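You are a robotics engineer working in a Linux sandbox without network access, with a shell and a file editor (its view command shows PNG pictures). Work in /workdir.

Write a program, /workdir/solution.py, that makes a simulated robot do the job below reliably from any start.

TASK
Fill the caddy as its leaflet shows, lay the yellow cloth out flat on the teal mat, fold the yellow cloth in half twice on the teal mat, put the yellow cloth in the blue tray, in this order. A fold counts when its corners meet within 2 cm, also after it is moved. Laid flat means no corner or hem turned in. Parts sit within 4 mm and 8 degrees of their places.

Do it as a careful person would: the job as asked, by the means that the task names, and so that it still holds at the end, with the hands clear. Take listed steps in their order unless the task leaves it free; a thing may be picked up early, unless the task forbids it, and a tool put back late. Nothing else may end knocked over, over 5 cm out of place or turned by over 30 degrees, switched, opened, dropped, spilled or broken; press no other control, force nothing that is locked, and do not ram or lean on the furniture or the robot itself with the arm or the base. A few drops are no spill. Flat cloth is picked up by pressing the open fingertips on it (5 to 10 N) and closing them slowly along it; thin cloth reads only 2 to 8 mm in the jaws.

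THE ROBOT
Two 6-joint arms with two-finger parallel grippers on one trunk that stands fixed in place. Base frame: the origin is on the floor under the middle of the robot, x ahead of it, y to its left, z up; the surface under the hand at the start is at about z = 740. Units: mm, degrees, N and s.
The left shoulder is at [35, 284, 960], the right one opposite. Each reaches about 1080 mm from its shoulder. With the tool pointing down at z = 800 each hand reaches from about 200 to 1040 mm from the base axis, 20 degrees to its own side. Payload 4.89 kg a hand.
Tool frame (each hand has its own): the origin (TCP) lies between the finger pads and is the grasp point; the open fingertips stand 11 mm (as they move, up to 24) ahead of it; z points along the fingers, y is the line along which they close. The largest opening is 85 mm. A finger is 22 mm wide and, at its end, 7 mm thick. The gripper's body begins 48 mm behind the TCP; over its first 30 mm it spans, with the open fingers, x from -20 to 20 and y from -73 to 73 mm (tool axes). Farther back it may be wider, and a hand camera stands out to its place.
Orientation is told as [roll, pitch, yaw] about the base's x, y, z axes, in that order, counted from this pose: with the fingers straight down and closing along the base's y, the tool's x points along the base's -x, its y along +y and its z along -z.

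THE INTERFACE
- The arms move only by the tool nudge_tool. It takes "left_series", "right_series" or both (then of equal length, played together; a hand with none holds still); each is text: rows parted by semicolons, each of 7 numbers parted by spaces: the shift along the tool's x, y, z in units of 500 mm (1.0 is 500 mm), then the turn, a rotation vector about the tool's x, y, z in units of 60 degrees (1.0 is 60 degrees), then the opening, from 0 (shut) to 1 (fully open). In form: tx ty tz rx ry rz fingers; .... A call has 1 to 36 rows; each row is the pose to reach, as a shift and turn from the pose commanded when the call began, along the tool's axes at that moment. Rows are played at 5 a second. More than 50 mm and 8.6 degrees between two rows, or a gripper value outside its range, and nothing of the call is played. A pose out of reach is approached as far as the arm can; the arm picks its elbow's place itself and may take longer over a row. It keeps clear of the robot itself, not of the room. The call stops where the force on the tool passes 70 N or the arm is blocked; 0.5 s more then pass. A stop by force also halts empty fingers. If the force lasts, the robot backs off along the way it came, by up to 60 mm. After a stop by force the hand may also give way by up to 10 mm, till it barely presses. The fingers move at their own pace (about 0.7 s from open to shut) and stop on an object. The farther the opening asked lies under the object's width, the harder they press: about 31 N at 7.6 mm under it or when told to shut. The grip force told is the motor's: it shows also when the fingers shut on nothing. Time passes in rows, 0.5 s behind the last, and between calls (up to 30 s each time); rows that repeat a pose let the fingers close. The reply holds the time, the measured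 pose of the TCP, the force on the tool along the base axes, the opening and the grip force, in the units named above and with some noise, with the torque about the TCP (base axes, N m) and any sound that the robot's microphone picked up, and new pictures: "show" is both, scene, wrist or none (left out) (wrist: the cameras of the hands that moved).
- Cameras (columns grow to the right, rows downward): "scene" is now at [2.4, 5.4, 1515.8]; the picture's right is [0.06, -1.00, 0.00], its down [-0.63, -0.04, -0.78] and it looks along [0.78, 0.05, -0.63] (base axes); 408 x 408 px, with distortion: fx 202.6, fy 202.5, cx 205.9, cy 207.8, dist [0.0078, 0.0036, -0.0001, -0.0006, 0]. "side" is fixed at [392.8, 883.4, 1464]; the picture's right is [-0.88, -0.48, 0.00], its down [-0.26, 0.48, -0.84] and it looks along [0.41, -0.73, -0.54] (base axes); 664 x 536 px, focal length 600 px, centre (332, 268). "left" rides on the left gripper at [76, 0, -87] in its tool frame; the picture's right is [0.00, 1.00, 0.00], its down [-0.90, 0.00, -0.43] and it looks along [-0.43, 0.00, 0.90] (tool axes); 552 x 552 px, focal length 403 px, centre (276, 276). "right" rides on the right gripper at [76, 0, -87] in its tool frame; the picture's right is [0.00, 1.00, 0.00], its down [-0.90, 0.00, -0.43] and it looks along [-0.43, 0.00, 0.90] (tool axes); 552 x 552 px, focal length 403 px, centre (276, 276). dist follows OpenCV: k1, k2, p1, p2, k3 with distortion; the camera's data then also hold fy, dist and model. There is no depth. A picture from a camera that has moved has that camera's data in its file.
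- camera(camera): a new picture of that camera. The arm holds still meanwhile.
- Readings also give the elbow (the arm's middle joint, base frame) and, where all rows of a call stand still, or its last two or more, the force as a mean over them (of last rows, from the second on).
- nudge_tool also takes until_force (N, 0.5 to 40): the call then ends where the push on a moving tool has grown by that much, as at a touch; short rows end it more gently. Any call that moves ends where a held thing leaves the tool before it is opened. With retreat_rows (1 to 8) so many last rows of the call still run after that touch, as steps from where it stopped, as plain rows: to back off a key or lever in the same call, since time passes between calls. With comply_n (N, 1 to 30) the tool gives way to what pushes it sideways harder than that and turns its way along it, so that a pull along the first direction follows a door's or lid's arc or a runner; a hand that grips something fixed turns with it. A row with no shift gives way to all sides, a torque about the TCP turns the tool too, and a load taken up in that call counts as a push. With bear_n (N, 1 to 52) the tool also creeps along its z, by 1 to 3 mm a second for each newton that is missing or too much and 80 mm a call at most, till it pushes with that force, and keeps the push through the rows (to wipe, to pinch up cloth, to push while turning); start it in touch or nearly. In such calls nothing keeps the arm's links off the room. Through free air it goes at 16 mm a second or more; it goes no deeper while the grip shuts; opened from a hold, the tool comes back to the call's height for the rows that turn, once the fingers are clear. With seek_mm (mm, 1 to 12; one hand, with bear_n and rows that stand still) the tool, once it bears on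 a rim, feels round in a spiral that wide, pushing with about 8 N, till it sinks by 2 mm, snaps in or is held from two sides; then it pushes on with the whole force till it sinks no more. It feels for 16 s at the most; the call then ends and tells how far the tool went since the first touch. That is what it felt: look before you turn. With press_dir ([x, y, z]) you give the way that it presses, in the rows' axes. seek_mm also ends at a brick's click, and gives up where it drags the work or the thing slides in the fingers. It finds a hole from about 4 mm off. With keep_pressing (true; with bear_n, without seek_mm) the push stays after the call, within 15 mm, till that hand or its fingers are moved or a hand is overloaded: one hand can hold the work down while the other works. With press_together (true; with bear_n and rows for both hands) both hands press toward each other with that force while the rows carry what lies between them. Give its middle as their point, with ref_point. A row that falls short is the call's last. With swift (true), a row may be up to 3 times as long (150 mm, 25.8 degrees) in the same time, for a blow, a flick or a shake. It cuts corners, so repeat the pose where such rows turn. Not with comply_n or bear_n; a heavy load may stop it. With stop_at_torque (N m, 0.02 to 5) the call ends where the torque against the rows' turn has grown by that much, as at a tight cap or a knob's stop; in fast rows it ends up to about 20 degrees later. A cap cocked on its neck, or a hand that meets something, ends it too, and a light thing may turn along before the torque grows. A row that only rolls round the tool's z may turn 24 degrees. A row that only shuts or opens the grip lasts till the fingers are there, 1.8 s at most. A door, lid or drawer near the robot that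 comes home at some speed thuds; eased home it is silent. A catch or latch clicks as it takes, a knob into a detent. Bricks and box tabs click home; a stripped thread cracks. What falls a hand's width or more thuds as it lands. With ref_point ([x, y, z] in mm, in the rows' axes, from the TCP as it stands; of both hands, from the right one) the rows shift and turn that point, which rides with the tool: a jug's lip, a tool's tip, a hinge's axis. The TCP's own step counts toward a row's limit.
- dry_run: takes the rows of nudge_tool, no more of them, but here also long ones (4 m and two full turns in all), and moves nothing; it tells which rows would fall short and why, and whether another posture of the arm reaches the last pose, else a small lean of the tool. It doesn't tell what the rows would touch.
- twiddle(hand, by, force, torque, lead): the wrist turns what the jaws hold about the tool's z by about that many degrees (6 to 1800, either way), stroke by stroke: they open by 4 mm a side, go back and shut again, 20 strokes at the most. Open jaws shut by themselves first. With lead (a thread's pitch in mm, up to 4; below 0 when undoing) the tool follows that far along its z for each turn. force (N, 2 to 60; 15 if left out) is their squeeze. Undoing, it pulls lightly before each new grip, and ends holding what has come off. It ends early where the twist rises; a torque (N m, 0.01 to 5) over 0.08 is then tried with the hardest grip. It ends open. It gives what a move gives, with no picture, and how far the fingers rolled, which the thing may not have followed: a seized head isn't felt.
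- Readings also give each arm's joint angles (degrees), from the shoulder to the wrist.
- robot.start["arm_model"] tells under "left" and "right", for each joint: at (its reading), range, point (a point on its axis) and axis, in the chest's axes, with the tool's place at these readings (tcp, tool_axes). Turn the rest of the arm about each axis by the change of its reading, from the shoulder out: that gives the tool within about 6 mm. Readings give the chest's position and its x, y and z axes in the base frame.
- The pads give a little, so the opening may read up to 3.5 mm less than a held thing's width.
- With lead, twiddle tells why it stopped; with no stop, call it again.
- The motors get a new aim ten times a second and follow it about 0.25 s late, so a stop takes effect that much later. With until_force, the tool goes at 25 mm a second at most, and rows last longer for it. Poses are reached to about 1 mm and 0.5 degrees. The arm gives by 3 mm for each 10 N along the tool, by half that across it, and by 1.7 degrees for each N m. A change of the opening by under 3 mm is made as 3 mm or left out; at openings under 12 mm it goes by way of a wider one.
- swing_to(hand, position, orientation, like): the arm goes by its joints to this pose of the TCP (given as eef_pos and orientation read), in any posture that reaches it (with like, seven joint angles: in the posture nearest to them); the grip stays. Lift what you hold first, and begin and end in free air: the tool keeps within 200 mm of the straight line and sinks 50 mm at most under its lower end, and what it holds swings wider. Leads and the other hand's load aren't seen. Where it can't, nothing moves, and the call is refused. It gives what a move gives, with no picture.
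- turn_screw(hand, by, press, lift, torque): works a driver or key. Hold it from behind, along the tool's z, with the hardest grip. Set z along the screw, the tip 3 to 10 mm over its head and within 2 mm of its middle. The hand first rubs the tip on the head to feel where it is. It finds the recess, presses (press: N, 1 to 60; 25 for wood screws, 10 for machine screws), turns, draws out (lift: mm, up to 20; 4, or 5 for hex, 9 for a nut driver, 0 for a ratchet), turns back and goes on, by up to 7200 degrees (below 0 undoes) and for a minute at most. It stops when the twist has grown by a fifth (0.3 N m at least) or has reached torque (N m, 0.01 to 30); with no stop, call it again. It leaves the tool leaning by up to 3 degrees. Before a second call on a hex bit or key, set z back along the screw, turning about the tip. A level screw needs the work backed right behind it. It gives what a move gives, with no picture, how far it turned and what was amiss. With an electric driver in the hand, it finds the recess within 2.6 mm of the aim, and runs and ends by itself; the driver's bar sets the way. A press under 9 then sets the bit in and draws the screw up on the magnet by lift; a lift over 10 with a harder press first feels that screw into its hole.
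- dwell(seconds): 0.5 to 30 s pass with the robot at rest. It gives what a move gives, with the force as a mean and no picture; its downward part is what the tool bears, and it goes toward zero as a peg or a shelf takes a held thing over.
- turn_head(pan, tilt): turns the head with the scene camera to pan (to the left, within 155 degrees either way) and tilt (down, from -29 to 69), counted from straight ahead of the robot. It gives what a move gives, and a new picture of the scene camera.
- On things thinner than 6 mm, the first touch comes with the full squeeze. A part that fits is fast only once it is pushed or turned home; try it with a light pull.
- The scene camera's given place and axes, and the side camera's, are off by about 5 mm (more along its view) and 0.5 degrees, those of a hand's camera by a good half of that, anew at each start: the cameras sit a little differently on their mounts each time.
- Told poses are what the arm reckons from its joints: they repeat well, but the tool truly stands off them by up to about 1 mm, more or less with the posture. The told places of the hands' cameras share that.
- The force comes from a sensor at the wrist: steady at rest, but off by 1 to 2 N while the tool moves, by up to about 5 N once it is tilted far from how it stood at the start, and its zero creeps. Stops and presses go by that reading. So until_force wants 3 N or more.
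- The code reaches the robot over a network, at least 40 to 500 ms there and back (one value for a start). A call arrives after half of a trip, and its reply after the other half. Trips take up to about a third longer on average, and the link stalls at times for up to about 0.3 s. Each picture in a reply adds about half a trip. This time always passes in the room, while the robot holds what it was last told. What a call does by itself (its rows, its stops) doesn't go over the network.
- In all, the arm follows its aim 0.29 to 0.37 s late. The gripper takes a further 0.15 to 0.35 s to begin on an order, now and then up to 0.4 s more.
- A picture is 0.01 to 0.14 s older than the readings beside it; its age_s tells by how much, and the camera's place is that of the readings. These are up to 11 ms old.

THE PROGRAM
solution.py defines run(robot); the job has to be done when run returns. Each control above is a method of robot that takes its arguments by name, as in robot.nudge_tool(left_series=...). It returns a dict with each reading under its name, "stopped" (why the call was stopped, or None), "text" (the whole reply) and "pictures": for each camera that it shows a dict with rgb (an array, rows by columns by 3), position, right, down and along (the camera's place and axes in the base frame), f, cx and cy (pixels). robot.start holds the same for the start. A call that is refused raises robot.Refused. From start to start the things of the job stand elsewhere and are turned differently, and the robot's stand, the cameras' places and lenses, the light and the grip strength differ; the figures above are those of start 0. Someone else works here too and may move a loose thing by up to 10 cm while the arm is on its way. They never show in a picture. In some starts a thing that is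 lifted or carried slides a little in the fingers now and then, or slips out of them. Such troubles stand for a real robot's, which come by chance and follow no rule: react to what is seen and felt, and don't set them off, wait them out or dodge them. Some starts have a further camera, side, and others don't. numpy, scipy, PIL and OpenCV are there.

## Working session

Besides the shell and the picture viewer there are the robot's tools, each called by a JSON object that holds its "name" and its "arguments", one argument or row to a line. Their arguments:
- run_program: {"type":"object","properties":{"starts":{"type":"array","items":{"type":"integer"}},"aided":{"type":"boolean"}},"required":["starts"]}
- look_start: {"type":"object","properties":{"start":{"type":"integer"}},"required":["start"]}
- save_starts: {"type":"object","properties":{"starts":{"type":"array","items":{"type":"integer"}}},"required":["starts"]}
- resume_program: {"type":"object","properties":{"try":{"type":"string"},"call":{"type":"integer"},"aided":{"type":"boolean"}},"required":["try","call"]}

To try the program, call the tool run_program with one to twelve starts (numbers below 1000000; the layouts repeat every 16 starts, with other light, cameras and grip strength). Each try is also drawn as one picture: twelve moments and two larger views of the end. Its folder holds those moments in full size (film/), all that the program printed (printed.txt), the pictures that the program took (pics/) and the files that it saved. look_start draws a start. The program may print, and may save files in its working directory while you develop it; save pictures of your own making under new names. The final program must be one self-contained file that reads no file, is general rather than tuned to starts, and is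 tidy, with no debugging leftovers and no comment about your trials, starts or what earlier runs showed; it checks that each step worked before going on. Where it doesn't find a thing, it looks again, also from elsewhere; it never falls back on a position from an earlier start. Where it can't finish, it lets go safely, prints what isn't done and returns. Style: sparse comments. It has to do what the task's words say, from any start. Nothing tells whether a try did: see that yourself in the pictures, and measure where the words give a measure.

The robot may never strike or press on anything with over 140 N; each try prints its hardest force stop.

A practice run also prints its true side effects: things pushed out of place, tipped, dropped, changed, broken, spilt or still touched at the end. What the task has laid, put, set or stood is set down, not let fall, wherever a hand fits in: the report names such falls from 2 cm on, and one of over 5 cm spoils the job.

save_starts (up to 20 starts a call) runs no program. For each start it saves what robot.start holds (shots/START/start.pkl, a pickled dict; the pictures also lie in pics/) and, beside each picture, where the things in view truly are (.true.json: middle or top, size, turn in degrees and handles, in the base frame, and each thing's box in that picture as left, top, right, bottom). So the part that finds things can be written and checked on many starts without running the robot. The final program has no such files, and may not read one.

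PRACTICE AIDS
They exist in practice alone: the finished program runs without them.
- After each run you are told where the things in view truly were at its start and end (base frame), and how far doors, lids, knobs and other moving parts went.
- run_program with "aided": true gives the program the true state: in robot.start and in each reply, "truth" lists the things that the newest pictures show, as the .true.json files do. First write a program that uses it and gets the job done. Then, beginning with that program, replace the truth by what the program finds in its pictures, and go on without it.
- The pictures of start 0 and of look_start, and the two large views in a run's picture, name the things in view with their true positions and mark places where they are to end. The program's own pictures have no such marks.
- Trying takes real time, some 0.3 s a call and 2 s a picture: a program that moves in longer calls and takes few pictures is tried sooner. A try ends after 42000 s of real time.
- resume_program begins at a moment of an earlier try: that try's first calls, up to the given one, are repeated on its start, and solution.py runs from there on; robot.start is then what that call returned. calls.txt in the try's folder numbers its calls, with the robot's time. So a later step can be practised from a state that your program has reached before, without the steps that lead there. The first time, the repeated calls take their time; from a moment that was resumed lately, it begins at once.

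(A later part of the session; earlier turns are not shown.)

```bash
cd /workdir; cat src/d_bench.py; cat src/i_run.py
```

```text
# ---------------------------------------------------------------- the work bench

@functools.lru_cache(maxsize=None)
def hand_balls(gap):
    """Balls (x, y, z, radius) in tool axes that cover the hand and its camera."""
    points = np.vstack([(a + b) / 2 for block in gripper_blocks(gap)[:4]
                        for a, b in itertools.combinations_with_replacement(block, 2)])
    points = np.unique(np.rint(points), axis=0)
    return np.vstack([np.c_[points, np.zeros(len(points))], [0, 0, -95, 45], [0, 0, -160, 48],
                      [*(CAMERA + [5, 0, -15]), 32], [45, 0, -115, 22], [-50, 0, -125, 30]])


def eye_pose(target, distance, yaw, lean, above=6.0):
    """The tool pose whose camera sees the target at this distance, some degrees above the picture's middle."""
    axes = axes_of(pose_of((0, 0, 0), yaw, lean))
    along = axes @ turn([0, 1, 0], above - CAMERA_TILT) @ UP
    return pose_of(target - distance * along - axes @ CAMERA, yaw, lean)


class Bench:
    """What is known of the table, and how to get about over it."""

    def __init__(self, robot):
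        self.rig = Rig(robot)
        self.table = 740.0
        self.mat = self.caddy = self.block = self.tray = self.edge = None
        self.parts = [Part("mould", "purple")] + [Part(kind, colour) for kind in RINGS for colour in ("white", "pink")]
        self.holds = {}

    def on_mat(self, x, y, z=0.0):
        return placed([x, y, z], self.mat)

    def ground(self, xy):
        if self.caddy is not None and (np.abs(own_axes(xy, self.caddy)) < (115, 85)).all():
            return self.table + CADDY_FLOOR
        return self.table + MAT_HEIGHT * (np.abs(own_axes(xy, self.mat)).max() < MAT_SIDE / 2 + 12)

    def columns(self, skip=None):
        """What stands in the way, as upright cylinders (x, y, top, radius)."""
        found = [np.c_[placed(part.columns[:, :3], part.where), part.columns[:, 3]]
                 for part in self.parts if part.where is not None and part is not skip]
        if self.caddy is not None:
            rings = np.array([(side * x, y, z, r) for x, y, _, r, z in RINGS.values() for side in (-1, 1)])
            found.append(np.c_[placed(rings[:, :3], self.caddy), rings[:, 3]])
            found.append(np.c_[placed(sheet_of(170, 110, CADDY_FLOOR + 4, 4), self.caddy), np.full(16, 38)])
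        if self.block is not None:
            found.append(np.c_[placed([(x, 0, 35) for x in (-28, 0, 28)], self.block), np.full(3, 32)])
        if self.tray is not None:
            found.append(np.c_[placed(rectangle(212, 212, TRAY_RIM, 14), self.tray), np.full(56, 8)])
        return np.vstack(found + [[0, 0, 0, 0]])

    def clearance(self, poses, gap, skip=None, load=None):
        """The least room, at each pose, between the hand with its load and what stands on the table."""
        balls = hand_balls(round(gap))
        if load is not None:
            balls = np.vstack([balls, np.c_[load, np.zeros(len(load))]])
        columns, room = self.columns(skip), []
        for pose in poses:
            points = balls[:, :3] @ axes_of(pose).T + pose[:3]
            near = columns[(np.linalg.norm(columns[:, :2] - pose[:2], axis=1) < 260) | (columns[:, 3] == 0)]
            beside = np.linalg.norm(points[:, None, :2] - near[:, :2], axis=2) - near[:, 3]
            free = np.maximum(beside, points[:, None, 2] - near[:, 2]).min(1)
            if self.mat is not None:
                # The leaflet leans back behind the mat.
                ahead, aside = (own_axes(points, self.mat) - (MAT_SIDE / 2 + 45, -110)).T
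                free = np.minimum(free, np.maximum(0.9 * (0.45 * (points[:, 2] - self.table) - ahead), -aside))
            free = np.minimum(free, np.where(balls[:, 3] > 0, points[:, 2] - self.table, np.inf))
            room.append((free - balls[:, 3]).min())
        return np.array(room)

    def drawn_in(self, hand, pose, by):
        return shifted(pose, at(-by * unit(pose[:2] - self.rig.arms[hand].base[:2]), 0))

    def route(self, hand, goal, gap, skip=None, load=None):
        """The lowest of a few simple ways to the goal that stays in reach and clear of things."""
        arm = self.rig.arms[hand]
        start, goal = self.rig.pose(hand), arm.unwound(goal)
        need = min(14.0, self.clearance([start, goal], gap, skip, load).min() - 2)
        spare = min(4.0, arm.solve(start)[0] - 1)
        across = at(unit(spin(90)[:2, :2] @ (goal - start)[:2]), 0)
        lowest = min(start[2], goal[2])
        for z in [0.0, *np.arange(lowest + 20, max(lowest + 200, self.table + 300), 20)]:
            for inward, aside in ((0, 0), (60, 0), (0, 70), (0, -70), (130, 0), (220, 0)):
                ends = [at_height(p, max(p[2], z)) for p in (start, goal)]
                ends = [p if arm.reaches(p, spare=spare) else self.drawn_in(hand, p, 8 - arm.solve(p)[0]) for p in ends]
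                vias = [shifted(self.drawn_in(hand, ends[0] + share * (ends[1] - ends[0]), inward), aside * across)
                        for share in (0.25, 0.75) if inward or aside]
                path = [start, ends[0], *vias, ends[1], goal]
                path = [b for a, b in zip(path, path[1:]) if norm(b - a) > 1e-6] or [goal]
                steps = [p for a, b in zip([start] + path, path) for p in np.linspace(a, b, int(norm(b - a) / 12) + 2)]
                if arm.reaches(*steps, spare=spare) and all(
                        self.clearance([p], gap, skip, load)[0] >= need for p in steps):
                    return path
        raise Trouble(f"no free way for the {hand} hand")

    def travel(self, hand, goal, gap=None, **options):
        """Takes a hand to the goal. One that holds a part keeps its grip."""
        hold = self.holds.get(hand)
        gap = self.rig.gaps[hand] if gap is None or hold else gap
        path = self.route(hand, goal, max(gap, self.rig.gap(hand)), hold and hold.part, hold and hold.load())
        return self.rig.go(hand, *path, gap=gap, **options)

    def park(self, hand):
        """Takes a hand out of the other's way and out of the pictures."""
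        arm = self.rig.arms[hand]
        side = np.sign(arm.base[1])
        y = side * np.clip(side * self.mat[1] + 420, 380, 620)
        goal = pose_of((540, y, self.table + 280), arm.bearing((540, y)))
        if norm(self.rig.pose(hand)[:3] - goal[:3]) > 30:
            self.travel(hand, goal, WIDE)

    def look(self, hand, xy, distance=330.0, roll=0.0, lean=0.0):
        """A picture of a place on the table, from as nearly this side and distance as the arm allows."""
        arm = self.rig.arms[hand]
        target, yaw = at(xy, self.table + 15), arm.bearing(xy) + roll
        tilts = [lean + more * np.sign(np.cos(np.radians(roll))) for more in (0, 7, 14, 21)]
        poses = [eye_pose(target, distance, yaw, tilt) for tilt in tilts]
        poses = [at_height(pose, max(pose[2], self.table + 150 + 90 * (hand in self.holds))) for pose in poses]
        pose = next((p for p in poses if arm.reaches(p, spare=15)), poses[-1])
        while not arm.reaches(pose, spare=15) and norm(pose[:2] - arm.base[:2]) > 400:
            pose = self.drawn_in(hand, pose, 10)
        self.travel(hand, pose, WIDE, settle=2)
        return self.rig.view(hand)

    def spot(self, shape, views, xy, span, least, supported=0.55, allowed=None, z=None):
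        """Where the pictures show this shape within span of xy, or None."""
        best = (0.0, None)
        for view in views:
            for where, score in shape.candidates([view], at(xy, self.table if z is None else z), span, allowed):
                if score >= least:
                    where = shape.fit([view], where, reaches=(12, 7, 4, 2))
                    support, seen = shape.support(view, where)
                    if support > supported and seen > 0.45 and score * support * seen > best[0]:
                        best = (score * support * seen, where)
        return best[1]

    def search(self, name, finder, first, hands=HANDS):
        """Looks here and there over the table till the finder has its thing."""
        places = [(x, y) for y in (0, 220, 420, -220, -420, 620) for x in (-90, 90)]
        places = [self.on_mat(x, y)[:2] for x, y in places]
        for k, xy in enumerate([first, first] + sorted(places, key=lambda p: norm(p - first))):
            hand = max(hands, key=lambda h: 250 * (h == "left") - norm(xy - self.rig.arms[h].base[:2]))
            self.park(other(hand))
            found = finder(self.look(hand, xy, 340, roll=(0, 70, -40)[min(k, 2)]), xy)
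            if found is not None:
                return found
        raise Trouble(f"the {name} is nowhere to be seen")

    def find_mat(self):
        rig = self.rig
        views = [rig.view(name, picture) for name, picture in rig.robot.start["pictures"].items() if name != "side"]
        for pan in (0, 30, -30, None):
            where, score = next(MAT.candidates(views, np.array([800.0, 0.0, self.table]), 600))
            if score > 0.5:
                self.mat = stand(where, self.table, wrap(where[3], 90))
                return
            if pan is not None:
                views = [rig.view("scene", rig.robot.turn_head(pan=pan, tilt=42)["pictures"]["scene"])]
        raise Trouble("the teal mat is nowhere to be seen")

    def find_caddy(self, *hands):
        first = self.on_mat(50, 380)[:2] if self.caddy is None else self.caddy[:2]
        self.caddy = self.search("caddy", lambda view, xy: self.spot(CADDY, [view], xy, 200, 0.5, 0.4), first, hands or HANDS)

    def find_tray(self):
        first = self.on_mat(-90, -335)[:2] if self.tray is None else self.tray[:2]
        self.tray = self.search("blue tray", lambda view, xy: self.spot(TRAY, [view], xy, 200, 0.6), first, ["right"])

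    def find_edge(self, views):
        """How far the table's near edge lies from the mat's middle."""
        steps = -MAT_SIDE / 2 - np.arange(6.0, 200.0)
        grid = np.stack(np.meshgrid(steps, np.arange(-180.0, 180.0, 6.0), [0.0]), -1)[:, :, 0]
        found = []
        for view in views:
            pixels = view.project(placed(grid, self.mat))
            pale, seen = view.sample(view.colour("white"), pixels) > 0.5, view.sample(view.clear, pixels) > 0.9
            for row, shown in zip(pale, seen):
                k = np.argmin(row)
                if k > 5 and shown[:k + 8].all() and not row[k:k + 8].any() and own_axes(view.place, self.mat)[0] > steps[k] + 5:
                    found.append(steps[k] + 0.5)
        return float(np.median(found)) if len(found) >= 10 else None

    def survey(self):
        """Finds the fixtures and measures how the hands' cameras sit."""
        rig = self.rig
        self.find_mat()
        for _ in range(3):
            self.find_caddy()
            views = [self.look("left", self.caddy[:2], *how)
                     for how in ((225, 0, 0), (250, -75, -10), (270, -150, -20), (260, 110, -15))]
            mount, caddy = CADDY.calibrate(views, self.caddy, 1.0)
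            if min(CADDY.support(view, caddy)[0] for view in views) > 0.8:
                break
        else:
            raise Trouble("the pictures of the caddy do not agree")
        rig.mounts["left"], self.caddy, self.table = mount, caddy, caddy[2]
        self.park("left")
        self.mat[2] = self.table
        views = [self.look("right", self.on_mat(x, y)[:2], *how) for x, y, *how in
                 ((-20, -20, 400, 0, 0), (-110, -110, 230, -100, -15), (-20, -40, 380, 150, -20), (-100, -110, 240, 60, -15))]
        self.mat = MAT.fit(views[:1], self.mat, reaches=(30, 14, 7, 3))
        rig.mounts["right"], mat = MAT.calibrate(views, self.mat, 0.1)
        self.mat = stand(mat, self.table, mat[3])
        self.edge = self.find_edge(views)
        if self.edge is None:
            self.edge = self.search("table's edge", lambda view, _: self.find_edge([view]), self.on_mat(-MAT_SIDE / 2, 0)[:2])
        self.find_tray()
        return views


def other(hand):
    return HANDS[1 - HANDS.index(hand)]



def run(robot):
    bench = Bench(robot)
    Filler(bench).run(bench.survey())
    Cloth(bench).run()
    bench.park("right")
```

```bash
cd /workdir; cat src/e_caddy.py
```

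```text
# ---------------------------------------------------------------- filling the caddy

class Part:
    """A part of the set: how it looks, how it is held and where it belongs in the caddy."""

    # width in the jaws, squeeze, height of the hold, how far ahead of the TCP the hold lies, height, radius
    SIZES = {"mould": (46.0, 5.0, 11.5, 17.0, 16.0, 25.0), "pot": (41.5, 5.0, 32.0, 7.0, 41.0, 21.0),
             "cup": (55.0, 7.0, 52.0, 7.0, 62.0, 28.0), "rod": (9.0, 7.0, 92.0, 10.0, 110.0, 5.0)}

    def __init__(self, kind, colour):
        self.kind, self.colour, self.name = kind, colour, f"{colour} {kind}"
        self.width, self.squeeze, self.hold, self.ahead, self.height, self.radius = self.SIZES[kind]
        self.opening, self.lift = self.width + 19, 58 if kind == "rod" else 26
        self.where, self.seated = None, False
        if kind == "mould":
            self.shape, self.seat, self.rim = MOULD, at(MOULD_SEAT, CADDY_FLOOR), 6.0
            self.columns = np.array([(x, 0, self.height, self.radius) for x in (-28, 0, 28)])
            self.foot = oblong(102, 47, 0, 24)
        else:
            x, y, _, _, top = RINGS[kind]
            self.shape = None if kind == "rod" else {"pot": pot_shape, "cup": cup_shape}[kind](colour)
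            self.seat, self.rim = np.array([SIDES[colour] * x, y, CADDY_FLOOR]), min(top - CADDY_FLOOR, 30)
            self.columns = np.array([(0, 0, self.height, self.radius)])
            self.foot = circle(self.radius, 0, 14)

    def grasp(self, where, yaw, lean):
        axes = axes_of(pose_of((0, 0, 0), yaw, lean))
        hold = self.hold + (11 * abs(np.sin(np.radians(lean))) if self.kind == "mould" else 0)
        return pose_of(where[:3] + hold * UP - self.ahead * axes[:, 2], yaw, lean)


class Hold:
    """How a part sits in a hand."""

    def __init__(self, rig, hand, part, where):
        self.rig, self.hand, self.part, self.lean = rig, hand, part, rig.pose(hand)[4]
        self.take(where)
        self.foot[1] = 0.0

    def take(self, where):
        pose = self.rig.pose(self.hand)
        self.foot = (where[:3] - pose[:3]) @ axes_of(pose)
        self.axes = axes_of(pose).T @ tilt_of(where) @ spin(where[3])

    def where(self):
        pose = self.rig.pose(self.hand)
        axes = axes_of(pose) @ self.axes
        tilt = np.degrees(np.cross(UP, axes[:, 2]))
        return np.r_[pose[:3] + axes_of(pose) @ self.foot, heading(axes[:, 0]), tilt[:2]]

    def pose_for(self, goal, yaw):
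        """The tool pose that stands the part upright at the goal."""
        axes = spin(goal[3] if self.part.kind == "mould" else yaw) @ self.axes.T
        return pose_with(goal[:3] - axes @ self.foot, axes)

    def load(self):
        """Points of the part in tool axes, with room for it to slide down."""
        return np.vstack([self.part.foot + z * UP for z in (-10, min(self.part.height, 30))]) @ self.axes.T + self.foot

    def lost(self):
        return self.rig.reply[self.hand + "_gripper_force"] < 0.8

    def measure(self, view, touched=False):
        """Finds where the part has slid to in the fingers. After a touch its height is known."""
        part, expected, yaw = self.part, self.where(), self.rig.pose(self.hand)[3]
        shape = held_shape(part.kind, self.rig.gap(self.hand))
        ahead, aside = (np.r_[toward(yaw + a), 0, 0, 0, 0] for a in (0, 90))
        swing = np.roll(aside, 4) - np.radians(part.hold) * ahead
        sway = np.roll(ahead, 4) + np.radians(part.hold) * aside
        twist = [YAW] * (part.kind == "mould")
        enough = 0.6 if twist else 0.85
        where = shape.fit([view], expected, [X, Y] + twist, (7, 4, 2))
        best = (shape.support(view, where)[0] * (norm(where[:2] - expected[:2]) < 2), where)
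        free = [(0.1 if touched else 8) * Z, (5 if twist else 1) * ahead, 0.7 * aside, (2 if touched else 0.7) * swing, 2 * sway]
        starts = itertools.product((0,) if touched else (0, 6, 12, 18), (0, 4, -4, 9, -9), (0, 4, -4))
        for drop, a, b in sorted(starts, key=lambda s: s[0] / 3 + abs(s[1]) + abs(s[2])):
            if best[0] < enough:
                where = shape.fit([view], expected - drop * Z + a * swing + b * sway, free + twist, (12, 7, 4, 2), firm=2.0)
                best = max(best, (shape.support(view, where)[0] - 0.01 * (abs(a) + abs(b)), where), key=lambda pair: pair[0])
        note("hold", round(best[0], 2), np.r_[own_axes(best[1], expected), (best[1] - expected)[2:]])
        if best[0] > enough - 0.15:
            self.take(best[1])


class Filler:
    """Puts the parts into the caddy in the leaflet's order."""

    LEANS = (0, 9, -9, 17, -17, 25, -25, 33, -33)

    def __init__(self, bench):
        self.bench, self.rig = bench, bench.rig

    def run(self, views):
        bench = self.bench
        bench.park("right")
        for part in bench.parts:
            if part.kind != "rod":
                part.where = self.spot(part, views, bench.mat[:2], 300)
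        self.find_block()
        for part in bench.parts:
            if part.where is None:
                self.find(part)
        for part in bench.parts:
            for _ in range(7):
                if not part.seated:
                    self.bring(part)
            if not part.seated:
                raise Trouble(f"the {part.name} is not in its place")

    def seat_of(self, part):
        caddy = self.bench.caddy
        where = placed(part.seat, caddy)
        return stand(where, where[2], caddy[3])

    # -- seeing the parts

    def spot(self, part, views, xy, span):
        """Where the pictures show this loose part, or None."""
        bench = self.bench

        def allowed(ground):
            free = (np.abs(own_axes(ground, bench.caddy)) > (120, 90)).any(-1)
            free |= np.linalg.norm(ground - part.where[:2], axis=-1) < 20 if part.where is not None else False
            return free & (np.abs(own_axes(ground, bench.mat)[..., 0]) < MAT_SIDE / 2 + 45)

        least = {"mould": 0.7, "pot": 0.7, "cup": 0.72 if part.colour == "pink" else 0.55}[part.kind]
        for view in views:
            where = bench.spot(part.shape, [view], xy, span, least, 0.55, allowed, bench.ground(xy))
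            if where is not None:
                where = part.shape.fit([view], stand(where, bench.ground(where), where[3]), reaches=(5, 3, 2))
                if part.kind == "mould":
                    where = max(where, where + 180 * YAW, key=lambda w: WELLS.support(view, w)[0])
                return where
        return None

    def spot_rods(self, view, xy, span):
        """Finds the block and which rod stands in which of its holes."""
        bench = self.bench
        block = bench.spot(BLOCK, [view], xy, span, 0.7)
        if block is None:
            return None
        bench.block = block
        holes = [stand(placed([x, 0, 0], block), bench.table + 5) for x in (-28, 28)]
        waiting = [part for part in bench.parts if part.kind == "rod" and not part.seated]
        for part in waiting:
            shares = [view.shows("pink" if part.colour == "pink" else "pale", placed(np.outer(range(33, 52, 2), UP), hole))
                      for hole in holes]
            k = int(np.argmax([share for share, _ in shares]))
            part.where = holes[k] if shares[k][0] > 0.6 else None
        return block

    def find_block(self):
        bench = self.bench
        first = bench.on_mat(-150, 310)[:2] if bench.block is None else bench.block[:2]
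        bench.search("rod block", lambda view, xy: self.spot_rods(view, xy, 200), first)

    def find(self, part):
        bench = self.bench
        if part.kind == "rod":
            self.find_block()
            if part.where is None:
                raise Trouble(f"the {part.name} is not in its block")
        else:
            first = bench.mat[:2] if part.where is None else part.where[:2]
            part.where = bench.search(part.name, lambda view, xy: self.spot(part, [view], xy, 220), first)

    def refresh(self, view, xy):
        """Takes note of loose parts that this picture shows somewhere else."""
        for part in self.bench.parts:
            if part.kind != "rod" and not part.seated and part.where is not None and norm(part.where[:2] - xy) < 220:
                where = self.spot(part, [view], part.where[:2], 115)
                if where is not None:
                    part.where = where

    # -- planning

    def holds(self, hand, part, where, lean, rise, gap):
        """The yaws from which this hand can hold the part there, with a cost for each."""
        arm, found = self.rig.arms[hand], {}
        for yaw in (0, 180) if part.kind == "mould" else range(0, 360, 10):
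            pose = part.grasp(where, where[3] + yaw, lean)
            if arm.reaches(pose, shifted(pose, rise * UP), backed(pose, 60)):
                room = self.bench.clearance([pose, backed(pose, 25)], gap, part).min()
                if room > 3:
                    spare, roll = arm.solve(pose)
                    found[yaw] = abs(roll) / 60 + max(0, 16 - room) / 3 + max(0, 25 - spare) / 10
                    if part.kind == "rod" and where is not part.where:
                        # From this side the rod's foot is seen against the bare plate.
                        found[yaw] += max(0, abs(wrap(yaw - 270)) - 30) / 15
        return found

    def plan(self, hand, part, goals):
        """How this hand can take the part to one of the goals: the goal, the lean and both yaws."""
        best = (np.inf, None)
        for lean in self.LEANS:
            picks = self.holds(hand, part, part.where, lean, part.lift + 14, part.opening) if abs(lean) / 8 < best[0] else {}
            for goal in goals if picks else ():
                puts = self.holds(hand, part, goal, lean, part.rim + 24, part.width + 12)
                for a, b in itertools.product(picks, puts):
                    cost = picks[a] + puts[b] + abs(lean) / 8
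                    if cost < best[0] and (a == b or part.kind != "mould"):
                        best = (cost, (goal, lean, part.where[3] + a, goal[3] + b))
        return best[1]

    def halfway(self, part):
        """Free spots on the mat, nearest to the left arm first, to hand a part over at."""
        bench = self.bench
        columns = bench.columns(part)
        spots = [bench.on_mat(x, y, MAT_HEIGHT) for x in range(-130, 131, 20) for y in range(-130, 131, 20)]
        room = [min(45, (np.linalg.norm(columns[:, :2] - s[:2], axis=1) - columns[:, 3]).min() - part.foot[:, 0].max())
                for s in spots]
        base = self.rig.arms["left"].base[:2]
        order = sorted(range(len(spots)), key=lambda k: max(norm(spots[k][:2] - base), 820) - 4 * room[k])
        return [stand(spots[k], spots[k][2], yaw) for k in order[:6] for yaw in ((0, 90) if part.kind == "mould" else (0,))]

    # -- handling

    def bring(self, part):
        """One try at taking the part to its seat, or nearer to it."""
        bench = self.bench
        seat = self.seat_of(part)
        for hand, to_seat in (("left", True), ("right", True), ("right", False), ("left", False)):
            plan = self.plan(hand, part, [seat] if to_seat else self.halfway(part))
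            if plan:
                break
        else:
            raise Trouble(f"the {part.name} is out of reach")
        goal, lean, pick_yaw, put_yaw = plan
        note("bring", part.name, hand, to_seat, lean, round(pick_yaw), round(put_yaw), part.where[:4].round(1))
        bench.park(other(hand))
        hold = self.pick(hand, part, pick_yaw, lean)
        if hold is not None:
            self.put(hold, goal, put_yaw, to_seat)

    def pick(self, hand, part, yaw, lean):
        """Takes the part up; returns the hold, or None if it has to be planned anew."""
        bench, rig = self.bench, self.rig
        was = part.where
        bench.travel(hand, backed(part.grasp(was, yaw, lean), 60), WIDE, settle=2)
        view = rig.view(hand)
        if part.kind == "rod":
            seen = self.spot_rods(view, bench.block[:2], 115) is not None and part.where is not None
        else:
            self.refresh(view, was[:2])
            seen = part.where is not was
        if not seen:
            part.where = was
            self.find(part)
            return None
        if part.kind == "mould":
            yaw += wrap(part.where[3] - was[3])
        grasp = part.grasp(part.where, yaw, lean)
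        note("seen", (part.where - was)[:4].round(1))
        if norm(part.where[:2] - was[:2]) > 12 or abs(wrap(yaw - rig.pose(hand)[3])) > 15 or \
                bench.clearance([grasp], part.opening, part)[0] < 1:
            return None
        rig.go(hand, backed(grasp, 45), gap=part.opening, settle=2)
        if rig.go(hand, grasp, step=5, settle=1, until_force=6):
            note("stopped", rig.reply["stopped"])
            rig.go(hand, backed(grasp, 60))
            return None
        rig.grip({hand: part.width - part.squeeze}, rows=3)
        here = rig.pose(hand)
        note("gripped", rig.gap(hand), rig.reply[hand + "_gripper_force"], rig.reply["stopped"])
        where = part.where if part.kind == "mould" else stand(part.where, part.where[2], yaw)
        hold = bench.holds[hand] = Hold(rig, hand, part, where)
        rig.go(hand, shifted(here, part.lift * UP), step=10)
        note("lifted", rig.gap(hand), rig.reply[hand + "_gripper_force"], rig.reply["stopped"])
        return hold

    def carry(self, hold, goal):
        """Takes the hand to the goal; tells whether the part is still in it."""
        for _ in range(4):
            if hold.lost() or not self.bench.travel(hold.hand, goal, step=24, settle=2):
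                break
            note("stopped", self.rig.reply["stopped"])
        return not hold.lost()

    def put(self, hold, goal, yaw, to_seat):
        """Carries the held part to the goal and sets it down there, or on the mat if it will not go in."""
        bench, rig, hand, part = self.bench, self.rig, hold.hand, hold.part
        touches = 0
        for attempt in range(8):
            if to_seat and attempt >= 5:
                (goal, yaw), to_seat = self.replan(hold, self.halfway(part)), False
            rim = part.rim if to_seat else 0.0
            aside = at(toward(yaw) * 12 * (part.kind == "rod"), rim + 24)
            if not self.carry(hold, shifted(hold.pose_for(goal, yaw), aside)):
                break
            view = rig.view(hand)
            note("carried", rig.gap(hand), rig.reply[hand + "_gripper_force"])
            hold.measure(view, touches > 0)
            if to_seat and not self.caddy_in(view, part, yaw):
                note("CADDY MOVED")
                bench.find_caddy(hand)
                self.move_caddy(bench.caddy)
                goal, yaw = self.replan(hold, [self.seat_of(part)])
                continue
            goal = self.seat_of(part) if to_seat else goal
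            down = hold.pose_for(goal, yaw)
            left = self.lower(hold, down, rim)
            if hold.lost() or not to_seat or left < (rim - 10 if touches and part.kind == "rod" else min(6, rim / 2 + 1)):
                break
            hold.take(hold.where() - (left - rim) * Z)
            touches += 1
        del bench.holds[hand]
        if hold.lost():
            note("LOST", hold.where())
            part.where = stand(hold.where(), bench.ground(hold.where()))
            self.find(part)
            return
        rig.grip({hand: part.width + 12}, rows=1)
        rig.go(hand, backed(rig.pose(hand), 30), backed(rig.pose(hand), 65), step=15, settle=2)
        part.where = goal
        if to_seat:
            self.confirm(rig.view(hand), part)

    def replan(self, hold, goals):
        """The first of the goals, with a yaw, at which the part can be set down as it is held."""
        part = hold.part
        for goal in goals:
            yaws = self.holds(hold.hand, part, goal, hold.lean, part.rim + 24, part.width + 12)
            if yaws and (part.kind != "rod" or goal[2] > self.bench.table + MAT_HEIGHT + 1):
                return goal, goal[3] + min(yaws, key=yaws.get)
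        raise Trouble(f"there is no place to set the {part.name} down")

    def lower(self, hold, down, rim):
        """Lowers the part till it bears; returns how far it stopped short."""
        rig, hand = self.rig, hold.hand
        rod = hold.part.kind == "rod"
        rig.go(hand, shifted(down, (rim + 14) * UP), shifted(down, (rim + 6) * UP), step=10, settle=2)
        rig.go(hand, shifted(down, -14 * UP), step=3, until_force=7 if rod else 3)
        note("down", (rig.pose(hand) - down)[:3].round(1), rig.force(hand))
        if rod and rig.pose(hand)[2] - down[2] > rim - 5 and not hold.lost():
            rig.grip({hand: rig.gaps[hand]}, bear_n=7, seek_mm=3, press_dir=list(-UP @ axes_of(down)))
            note("seek", (rig.pose(hand) - down)[:3].round(1), rig.reply["stopped"])
        return rig.pose(hand)[2] - down[2]

    def confirm(self, view, part):
        """Checks that the part sits in its seat; if not, finds where it is."""
        self.move_caddy(CADDY.fit([view], self.bench.caddy, reaches=(4, 2), firm=1.0))
        seat = self.seat_of(part)
        if part.kind == "rod":
            share = view.shows("pink" if part.colour == "pink" else "pale", placed(np.outer(range(45, 100, 3), UP), seat))[0]
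            part.seated, where = share > 0.8, seat
            note("confirm", round(share, 2))
        else:
            where = part.shape.fit([view], seat, reaches=(12, 7, 4, 2))
            support = part.shape.support(view, where)[0]
            part.seated = support > 0.5 and norm(where[:2] - seat[:2]) < 3.2 and abs(where[3] - seat[3]) < 6
            note("confirm", round(support, 2), (where - seat)[:4])
        part.where = seat if part.seated else where

    def caddy_in(self, view, part, yaw):
        """Measures the caddy anew; tells whether the picture shows the part's seat where it should be."""
        caddy = CADDY.fit([view], self.bench.caddy, reaches=(9, 5, 3, 2))
        seat = placed(part.seat, caddy)
        shape, where = (CADDY, caddy) if part.kind == "mould" else (ring_shape(part.kind), stand(seat, seat[2], yaw))
        note("caddy", (caddy - self.bench.caddy)[:4].round(2), np.round(shape.support(view, where), 2))
        if shape.support(view, where)[0] < 0.55:
            return False
        self.move_caddy(caddy)
        return True

    def move_caddy(self, caddy):
        self.bench.caddy = caddy
        for part in self.bench.parts:
            if part.seated:
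                part.where = self.seat_of(part)
```

```bash
cd /workdir; cat src/f_outline.py src/g_fingers.py
```

```text
# ---------------------------------------------------------------- seeing the cloth

CLOTH_SIDE = 290.0


class Corner:
    """A corner of an anticlockwise outline, with the straight edges that leave it forward and backward."""

    def __init__(self, points, k):
        self.edges, self.runs, middles = [], [], []
        for way in (1, -1):
            line = points[(k + way * np.arange(5, 150)) % len(points)]
            middle = line[:35].mean(0)
            edge = np.linalg.svd(line[:35] - middle)[2][0]
            edge *= np.sign(edge @ (line[34] - line[0]))
            astray = np.abs((line - middle) @ left_of(edge)) > 3 + 0.1 * np.arange(len(line))
            self.edges.append(edge), middles.append(middle), self.runs.append(5 + np.argmax(np.r_[astray, True]))
        self.angle = (heading(self.edges[1]) - heading(self.edges[0])) % 360
        self.out = heading(-self.edges[0] - self.edges[1])
        along = np.linalg.lstsq(np.c_[self.edges[0], -self.edges[1]], middles[1] - middles[0], rcond=None)[0]
        meeting = middles[0] + along[0] * self.edges[0]
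        self.blunt = float(np.linalg.norm(points - meeting, axis=1).min())
        self.tip = meeting if self.blunt < 6 else points[k]
        # How much it looks like one of the cloth's own corners, lying flat.
        self.merit = (ramp(abs(self.angle - 86), 48, 10) * ramp(self.blunt, 14, 3)
                      * (0.3 + 0.7 * ramp(min(self.runs), 20, 70)))


class Outline:
    """The cloth's outline at the height of the table, in the mat's axes, from one or more pictures."""

    def __init__(self, bench, views, about, thickness=1.0):
        origin = np.rint(about) - 330
        ground = origin + np.stack(np.meshgrid(np.arange(660.0), np.arange(660.0)), -1)
        places = placed(np.dstack([ground, np.full(ground.shape[:2], MAT_HEIGHT + thickness)]), bench.mat)
        on_mat = np.abs(ground).max(-1) < MAT_SIDE / 2 - 6
        cloth, seen = np.ones_like(on_mat), np.zeros_like(on_mat)
        for view in views:
            pixels = view.project(places)
            yellow, teal, black = (view.sample(view.colour(name), pixels) for name in ("yellow", "teal", "black"))
            open_mat, hidden = (cv2.dilate(m, np.ones((7, 7))) > 0.5 for m in (np.maximum(yellow, teal), black))
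            known = (view.sample(view.clear, pixels) > 0.9) & np.where(on_mat, open_mat, ~hidden | (yellow > 0.5))
            cloth &= (yellow > 0.5) | ~known
            seen |= known
        mask = cv2.morphologyEx((cloth & seen).astype(np.uint8), cv2.MORPH_OPEN, np.ones((2, 2)))
        contours = cv2.findContours(mask, cv2.RETR_EXTERNAL, cv2.CHAIN_APPROX_NONE)[0]
        self.share = max(map(cv2.contourArea, contours), default=0.0) / CLOTH_SIDE ** 2
        self.corners, self.found = [], self.share > 0.03
        if not self.found:
            return
        contour = max(contours, key=cv2.contourArea)
        contour = contour[::int(np.sign(cv2.contourArea(contour, True))), 0].astype(float)
        contour = ndimage.gaussian_filter1d(contour, 1.5, axis=0, mode="wrap")
        lengths = np.r_[0, np.cumsum(np.linalg.norm(np.diff(contour, axis=0), axis=1))]
        cells = np.column_stack([np.interp(np.arange(lengths[-1]), lengths, c) for c in contour.T])
        self.points = cells + origin - 0.5
        inside = cv2.drawContours(0 * mask, [cells.astype(np.int32)], 0, 1, -1)
        self.origin, self.depths = origin, cv2.distanceTransform(inside, cv2.DIST_L2, 5)
        self.middle = origin + np.argwhere(inside)[:, ::-1].mean(0)
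        self.cut = ndimage.minimum_filter(seen, 7)[tuple(cells[:, ::-1].astype(int).T)] == 0
        self.whole = self.cut.sum() < 8
        ahead, back = (np.roll(self.points, k, 0) - self.points for k in (-16, 16))
        angles = np.degrees(np.arctan2(back[:, 1], back[:, 0]) - np.arctan2(ahead[:, 1], ahead[:, 0])) % 360
        peaks = (angles == ndimage.minimum_filter1d(angles, 31, mode="wrap")) & (angles < 140)
        peaks &= ~ndimage.maximum_filter1d(self.cut, 45, mode="wrap")
        self.corners = [Corner(self.points, k) for k in np.flatnonzero(peaks)]

    def depth(self, xy):
        """How far these places lie inside the outline."""
        return ndimage.map_coordinates(self.depths, (xy - self.origin).T[::-1], order=0).T

    def corner_near(self, xy, within):
        near = [corner for corner in self.corners if norm(corner.tip - xy) < within]
        return max(near, key=lambda corner: corner.merit - 0.01 * norm(corner.tip - xy), default=None)

    def box(self):
        """The tightest rectangle's corners: near left, near right, far right, far left."""
        box = cv2.boxPoints(cv2.minAreaRect(self.points.astype(np.float32))).astype(float)
        return np.array(sorted(box, key=lambda p: (heading(p - box.mean(0)) - 90) % 360))

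    def tip_near(self, xy):
        corner = self.corner_near(xy, 30)
        return corner.tip if corner else self.points[np.argmin(np.linalg.norm(self.points - xy, axis=1))]

    def quad(self):
        """The four corners in the order of box."""
        return np.array([self.tip_near(xy) for xy in self.box()])

    def nearest_at(self, y):
        """How near to the robot the cloth comes at this y, over a finger's width."""
        strips = [self.points[np.abs(self.points[:, 1] - y - aside) < 1.5, 0] for aside in (-8, 0, 8)]
        return float(np.mean([x.min() if len(x) else np.inf for x in strips]))

    def open_hem(self):
        """Whether the side toward the robot looks like a whole hem with both its corners."""
        left, right = (self.corner_near(xy, 60) for xy in self.box()[:2])
        return bool(self.share > 0.7 and left and right and min(left.merit, right.merit) > 0.2
                    and 235 < norm(left.tip - right.tip) < 310 and abs(heading(left.tip - right.tip) - 90) < 35)

    def flat(self, lenience=0):
        corners = [self.corner_near(xy, 30) for xy in self.box()]
        return (self.share > 0.95 - 0.01 * lenience and sides_of(self.quad()).min() > CLOTH_SIDE - 14 - 3 * lenience
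                and all(c and c.blunt < 5 + lenience and abs(c.angle - 90) < 22 + 3 * lenience for c in corners))


def sides_of(quad):
    return np.linalg.norm(quad - np.roll(quad, -1, 0), axis=1)


# ---------------------------------------------------------------- handling cloth

OUTER = {"left": 1.0, "right": -1.0}


class Grip:
    """Where a hand's fingertips are, in the mat's axes. They close along out, and a bank points them away from it."""

    def __init__(self, place, z, side, out=180.0, lean=0.0, bank=0.0):
        self.place, self.z, self.side, self.out = np.array(place[:2], float), z, side, out
        self.lean, self.bank = lean, bank

    def but(self, **changes):
        changed = copy.copy(self)
        vars(changed).update(changes)
        return changed


def middle_of(grips):
    return np.mean([grip.place for grip in grips.values()], 0)


def moved(grips, shift, angle=0.0):
    """The same grips, turned about their middle and shifted together."""
    middle = middle_of(grips)
    return {hand: grip.but(place=middle + shift + spin(angle)[:2, :2] @ (grip.place - middle), out=grip.out + angle)
            for hand, grip in grips.items()}


def abreast(middle, span, z, lean=0.0):
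    return {hand: Grip(middle + np.array([0.0, side * span / 2]), z, side, lean=lean) for hand, side in OUTER.items()}


class Fingers:
    """The ways in which the hands take, slide, carry and let go of cloth."""

    GIVE = 0.3

    def __init__(self, bench):
        self.bench, self.rig = bench, bench.rig

    def pose(self, grip, gap=0.0, above=0.0):
        out = self.bench.mat[3] + grip.out
        yaw = out + 90 * grip.side
        axes = turn(at(toward(out + 90), 0), grip.bank) @ axes_of(pose_of((0, 0, 0), yaw, grip.lean))
        tips = self.bench.on_mat(*grip.place, grip.z + above + 11 * abs(axes[2, 0]))
        pose = pose_with(tips - tip_ahead(gap) * axes[:, 2], axes)
        pose[3] = yaw + wrap(pose[3] - yaw)
        return pose

    def tips(self, hand):
        """Where the shut fingertips are, in the mat's axes."""
        tips = backed(self.rig.pose(hand), -tip_ahead(0))[:3]
        return at(own_axes(tips, self.bench.mat), tips[2] - self.bench.table)

    def in_reach(self, hand, pose):
        """The pose, tipped outward about the shut fingertips as far as the arm needs."""
        arm, tips = self.rig.arms[hand], backed(pose, -tip_ahead(0))[:3]
        for tilt in range(0, 63, 3):
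            axes = turn(at(toward(arm.bearing(tips) - 90), 0), tilt) @ axes_of(pose)
            tipped = backed(pose_with(tips, axes), tip_ahead(0))
            if arm.solve(tipped)[0] >= 12 or axes[2, 2] > -0.55:
                break
        return tipped

    @staticmethod
    def check(stopped):
        if stopped:
            raise Setback(stopped)

    def holds(self, hand):
        return self.rig.gaps[hand] == 0 and self.rig.gap(hand) > 0.0

    def rise(self, *hands, by=70.0):
        self.rig.move({h: [self.in_reach(h, shifted(self.rig.pose(h), z * UP)) for z in (15, by)] for h in hands},
                      step=22, settle=0)

    # -- a pinch from above

    def orient(self, hand, grip, gap):
        """Gives the grip its best side for the camera and its best lean; returns what they cost."""
        arm, best = self.rig.arms[hand], (np.inf, grip.side, 0.0)
        for lean in (0, 8, -8, 16, -16, 24, -24, 31, -31, 37, -37):
            for side in (1, -1) if abs(lean) / 7 < best[0] else ():
                poses = [self.pose(grip.but(side=side, lean=lean), *how) for how in ((gap, 0), (0, 25))]
                if arm.reaches(*poses, spare=9):
                    room = self.bench.clearance(poses[:1], gap)[0]
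                    cost = abs(lean) / 7 + abs(arm.solve(poses[0])[1]) / 120 + max(0, 24 - room) / 3
                    if room > 6 and cost < best[0]:
                        best = (cost, side, lean)
        cost, grip.side, grip.lean = best
        return cost

    def hover(self, hand, grip, back):
        pose = backed(self.pose(grip, WIDE), back)
        while self.rig.arms[hand].solve(pose)[0] < 12:
            pose = self.bench.drawn_in(hand, pose, 8)
        self.check(self.bench.travel(hand, pose, WIDE, settle=2))
        return self.rig.view(hand)

    def pinch(self, hand, grip, gap, force=8.0):
        """Presses the open fingertips on the cloth and shuts them along it."""
        rig = self.rig
        self.check(rig.go(hand, self.in_reach(hand, self.pose(grip, gap, 60)), self.pose(grip, gap, 22), gap=gap, step=18, settle=3))
        zero = rig.force(hand)[2]
        rig.go(hand, self.pose(grip, gap, -8), step=5, until_force=3)
        for _ in range(4):
            push = rig.force(hand)[2] - zero
            note("press", round(push, 1), self.tips(hand))
            if abs(push - force) < 0.25 * force:
                break
            rig.go(hand, shifted(rig.pose(hand), -(self.GIVE * (force - push) + 1.3 * (push < 2)) * UP), settle=2)
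        here, gaps = rig.pose(hand), np.linspace(gap, 0, int(gap / 4.4) + 2)
        rig.play({hand: [(backed(here, tip_ahead(a) - tip_ahead(gap)), b) for a, b in zip(gaps, gaps[1:])]
                  + [(backed(here, tip_ahead(0) - tip_ahead(gap)), 0.0)] * 3})
        self.rise(hand, by=30)
        note("@@pinched", grip.place, grip.out, grip.lean, rig.gap(hand))
        return rig.gap(hand) > 1.1

    # -- at the table's edge

    def slide(self, presses, gap, shift, angle=0.0):
        """Presses the fingertips lightly on the cloth, and moves it with them."""
        rig = self.rig
        self.check(rig.move({h: [self.in_reach(h, self.pose(p, gap, 70)), self.pose(p, gap, 9)] for h, p in presses.items()},
                            gaps=dict.fromkeys(presses, gap), step=30, settle=2))
        zero = {h: rig.force(h) for h in presses}
        rig.move({h: [rig.pose(h)] for h in presses}, settle=5, bear_n=5)
        presses = {h: p.but(z=p.z + (rig.pose(h) - self.pose(p, gap))[2]) for h, p in presses.items()}
        note("pressed", [(p.z, rig.force(h) - zero[h]) for h, p in presses.items()])
        ways = [moved(presses, share * shift, share * angle) for share in np.linspace(0, 1, 2 + int(abs(angle) / 10))[1:]]
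        stopped = rig.move({h: [self.pose(way[h], gap) for way in ways] for h in presses}, step=9, bear_n=5)
        note("@@slid", shift, angle, stopped, [(self.tips(h), rig.force(h) - zero[h]) for h in presses])
        self.rise(*presses)

    def clamp(self, grips, gap=52.0):
        """Takes cloth that stands over the table's edge by its faces."""
        rig = self.rig
        grips = {hand: grip.but(bank=62) for hand, grip in grips.items()}
        before = moved(grips, np.array([-48.0, 0.0]))
        self.check(rig.move({h: [self.pose(g, 0, 70), self.pose(g)] for h, g in before.items()}, gaps=dict.fromkeys(grips, gap)))
        self.check(rig.move({h: [self.pose(g)] for h, g in grips.items()}, step=8, until_force=8))
        note("@@at edge", [g.place for g in grips.values()], eyes=grips)
        rig.play({h: [(rig.pose(h), g) for g in np.r_[np.linspace(gap, 0, 5)[1:], 0, 0, 0]] for h in grips})
        note("@@clamped", [rig.gap(h) for h in grips], eyes=grips)
        self.sweep(grips, (4, 10, 62), (-8, 45, 55), settle=0)

    # -- in the air

    def sweep(self, grips, *stations, step=20, settle=2):
        """Carries the cloth through stations: how far toward out from the grips, how high, and how banked."""
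        self.check(self.rig.move({
            hand: [self.in_reach(hand, self.pose(grip.but(place=grip.place + along * toward(grip.out), bank=bank), 0, above))
                   for along, above, bank in stations] for hand, grip in grips.items()}, step=step, settle=settle))
        note("@@swept" if settle else "swept", stations[-1], [(self.rig.gap(h), self.tips(h).round()) for h in grips])
        if not all(map(self.holds, grips)):
            raise Setback("the cloth has slipped from the fingers")

    def stretch(self, most):
        """Parts the hands till the cloth between them is taut; returns how far apart they may stay."""
        rig = self.rig
        span = norm(self.tips("left") - self.tips("right"))
        apart = at(toward(self.bench.mat[3] + 90), 0) * max(most - span, 0) / 2
        stopped = rig.move({h: [shifted(rig.pose(h), side * apart)] for h, side in OUTER.items()}, step=3, until_force=3)
        note("stretch", span, norm(self.tips("left") - self.tips("right")), stopped, rig.force("left"), rig.force("right"))
        return norm(self.tips("left") - self.tips("right")) - (10 if stopped else 4)

    def drop(self, *hands):
        self.rig.grip(dict.fromkeys(hands, 50.0), rows=1)
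        self.rise(*hands)

    def slip_out(self, grips, rising=0.1):
        """Lifts the upper finger off the cloth and draws the lower one out from under it."""
        rig, rows = self.rig, {}
        for hand, grip in grips.items():
            gap, here = rig.gap(hand) + 16, rig.pose(hand)
            closing = axes_of(here)[:, 1]
            here = shifted(here, 8 * closing * np.sign(closing[2]))
            out = at(toward(self.bench.mat[3] + grip.out), rising)
            rows[hand] = [(shifted(here, far * out), gap) for far in (0, 0, 0, 0, 5, 10, 16, 23, 30, 38)]
        rig.play(rows)
        self.rise(*grips)
```

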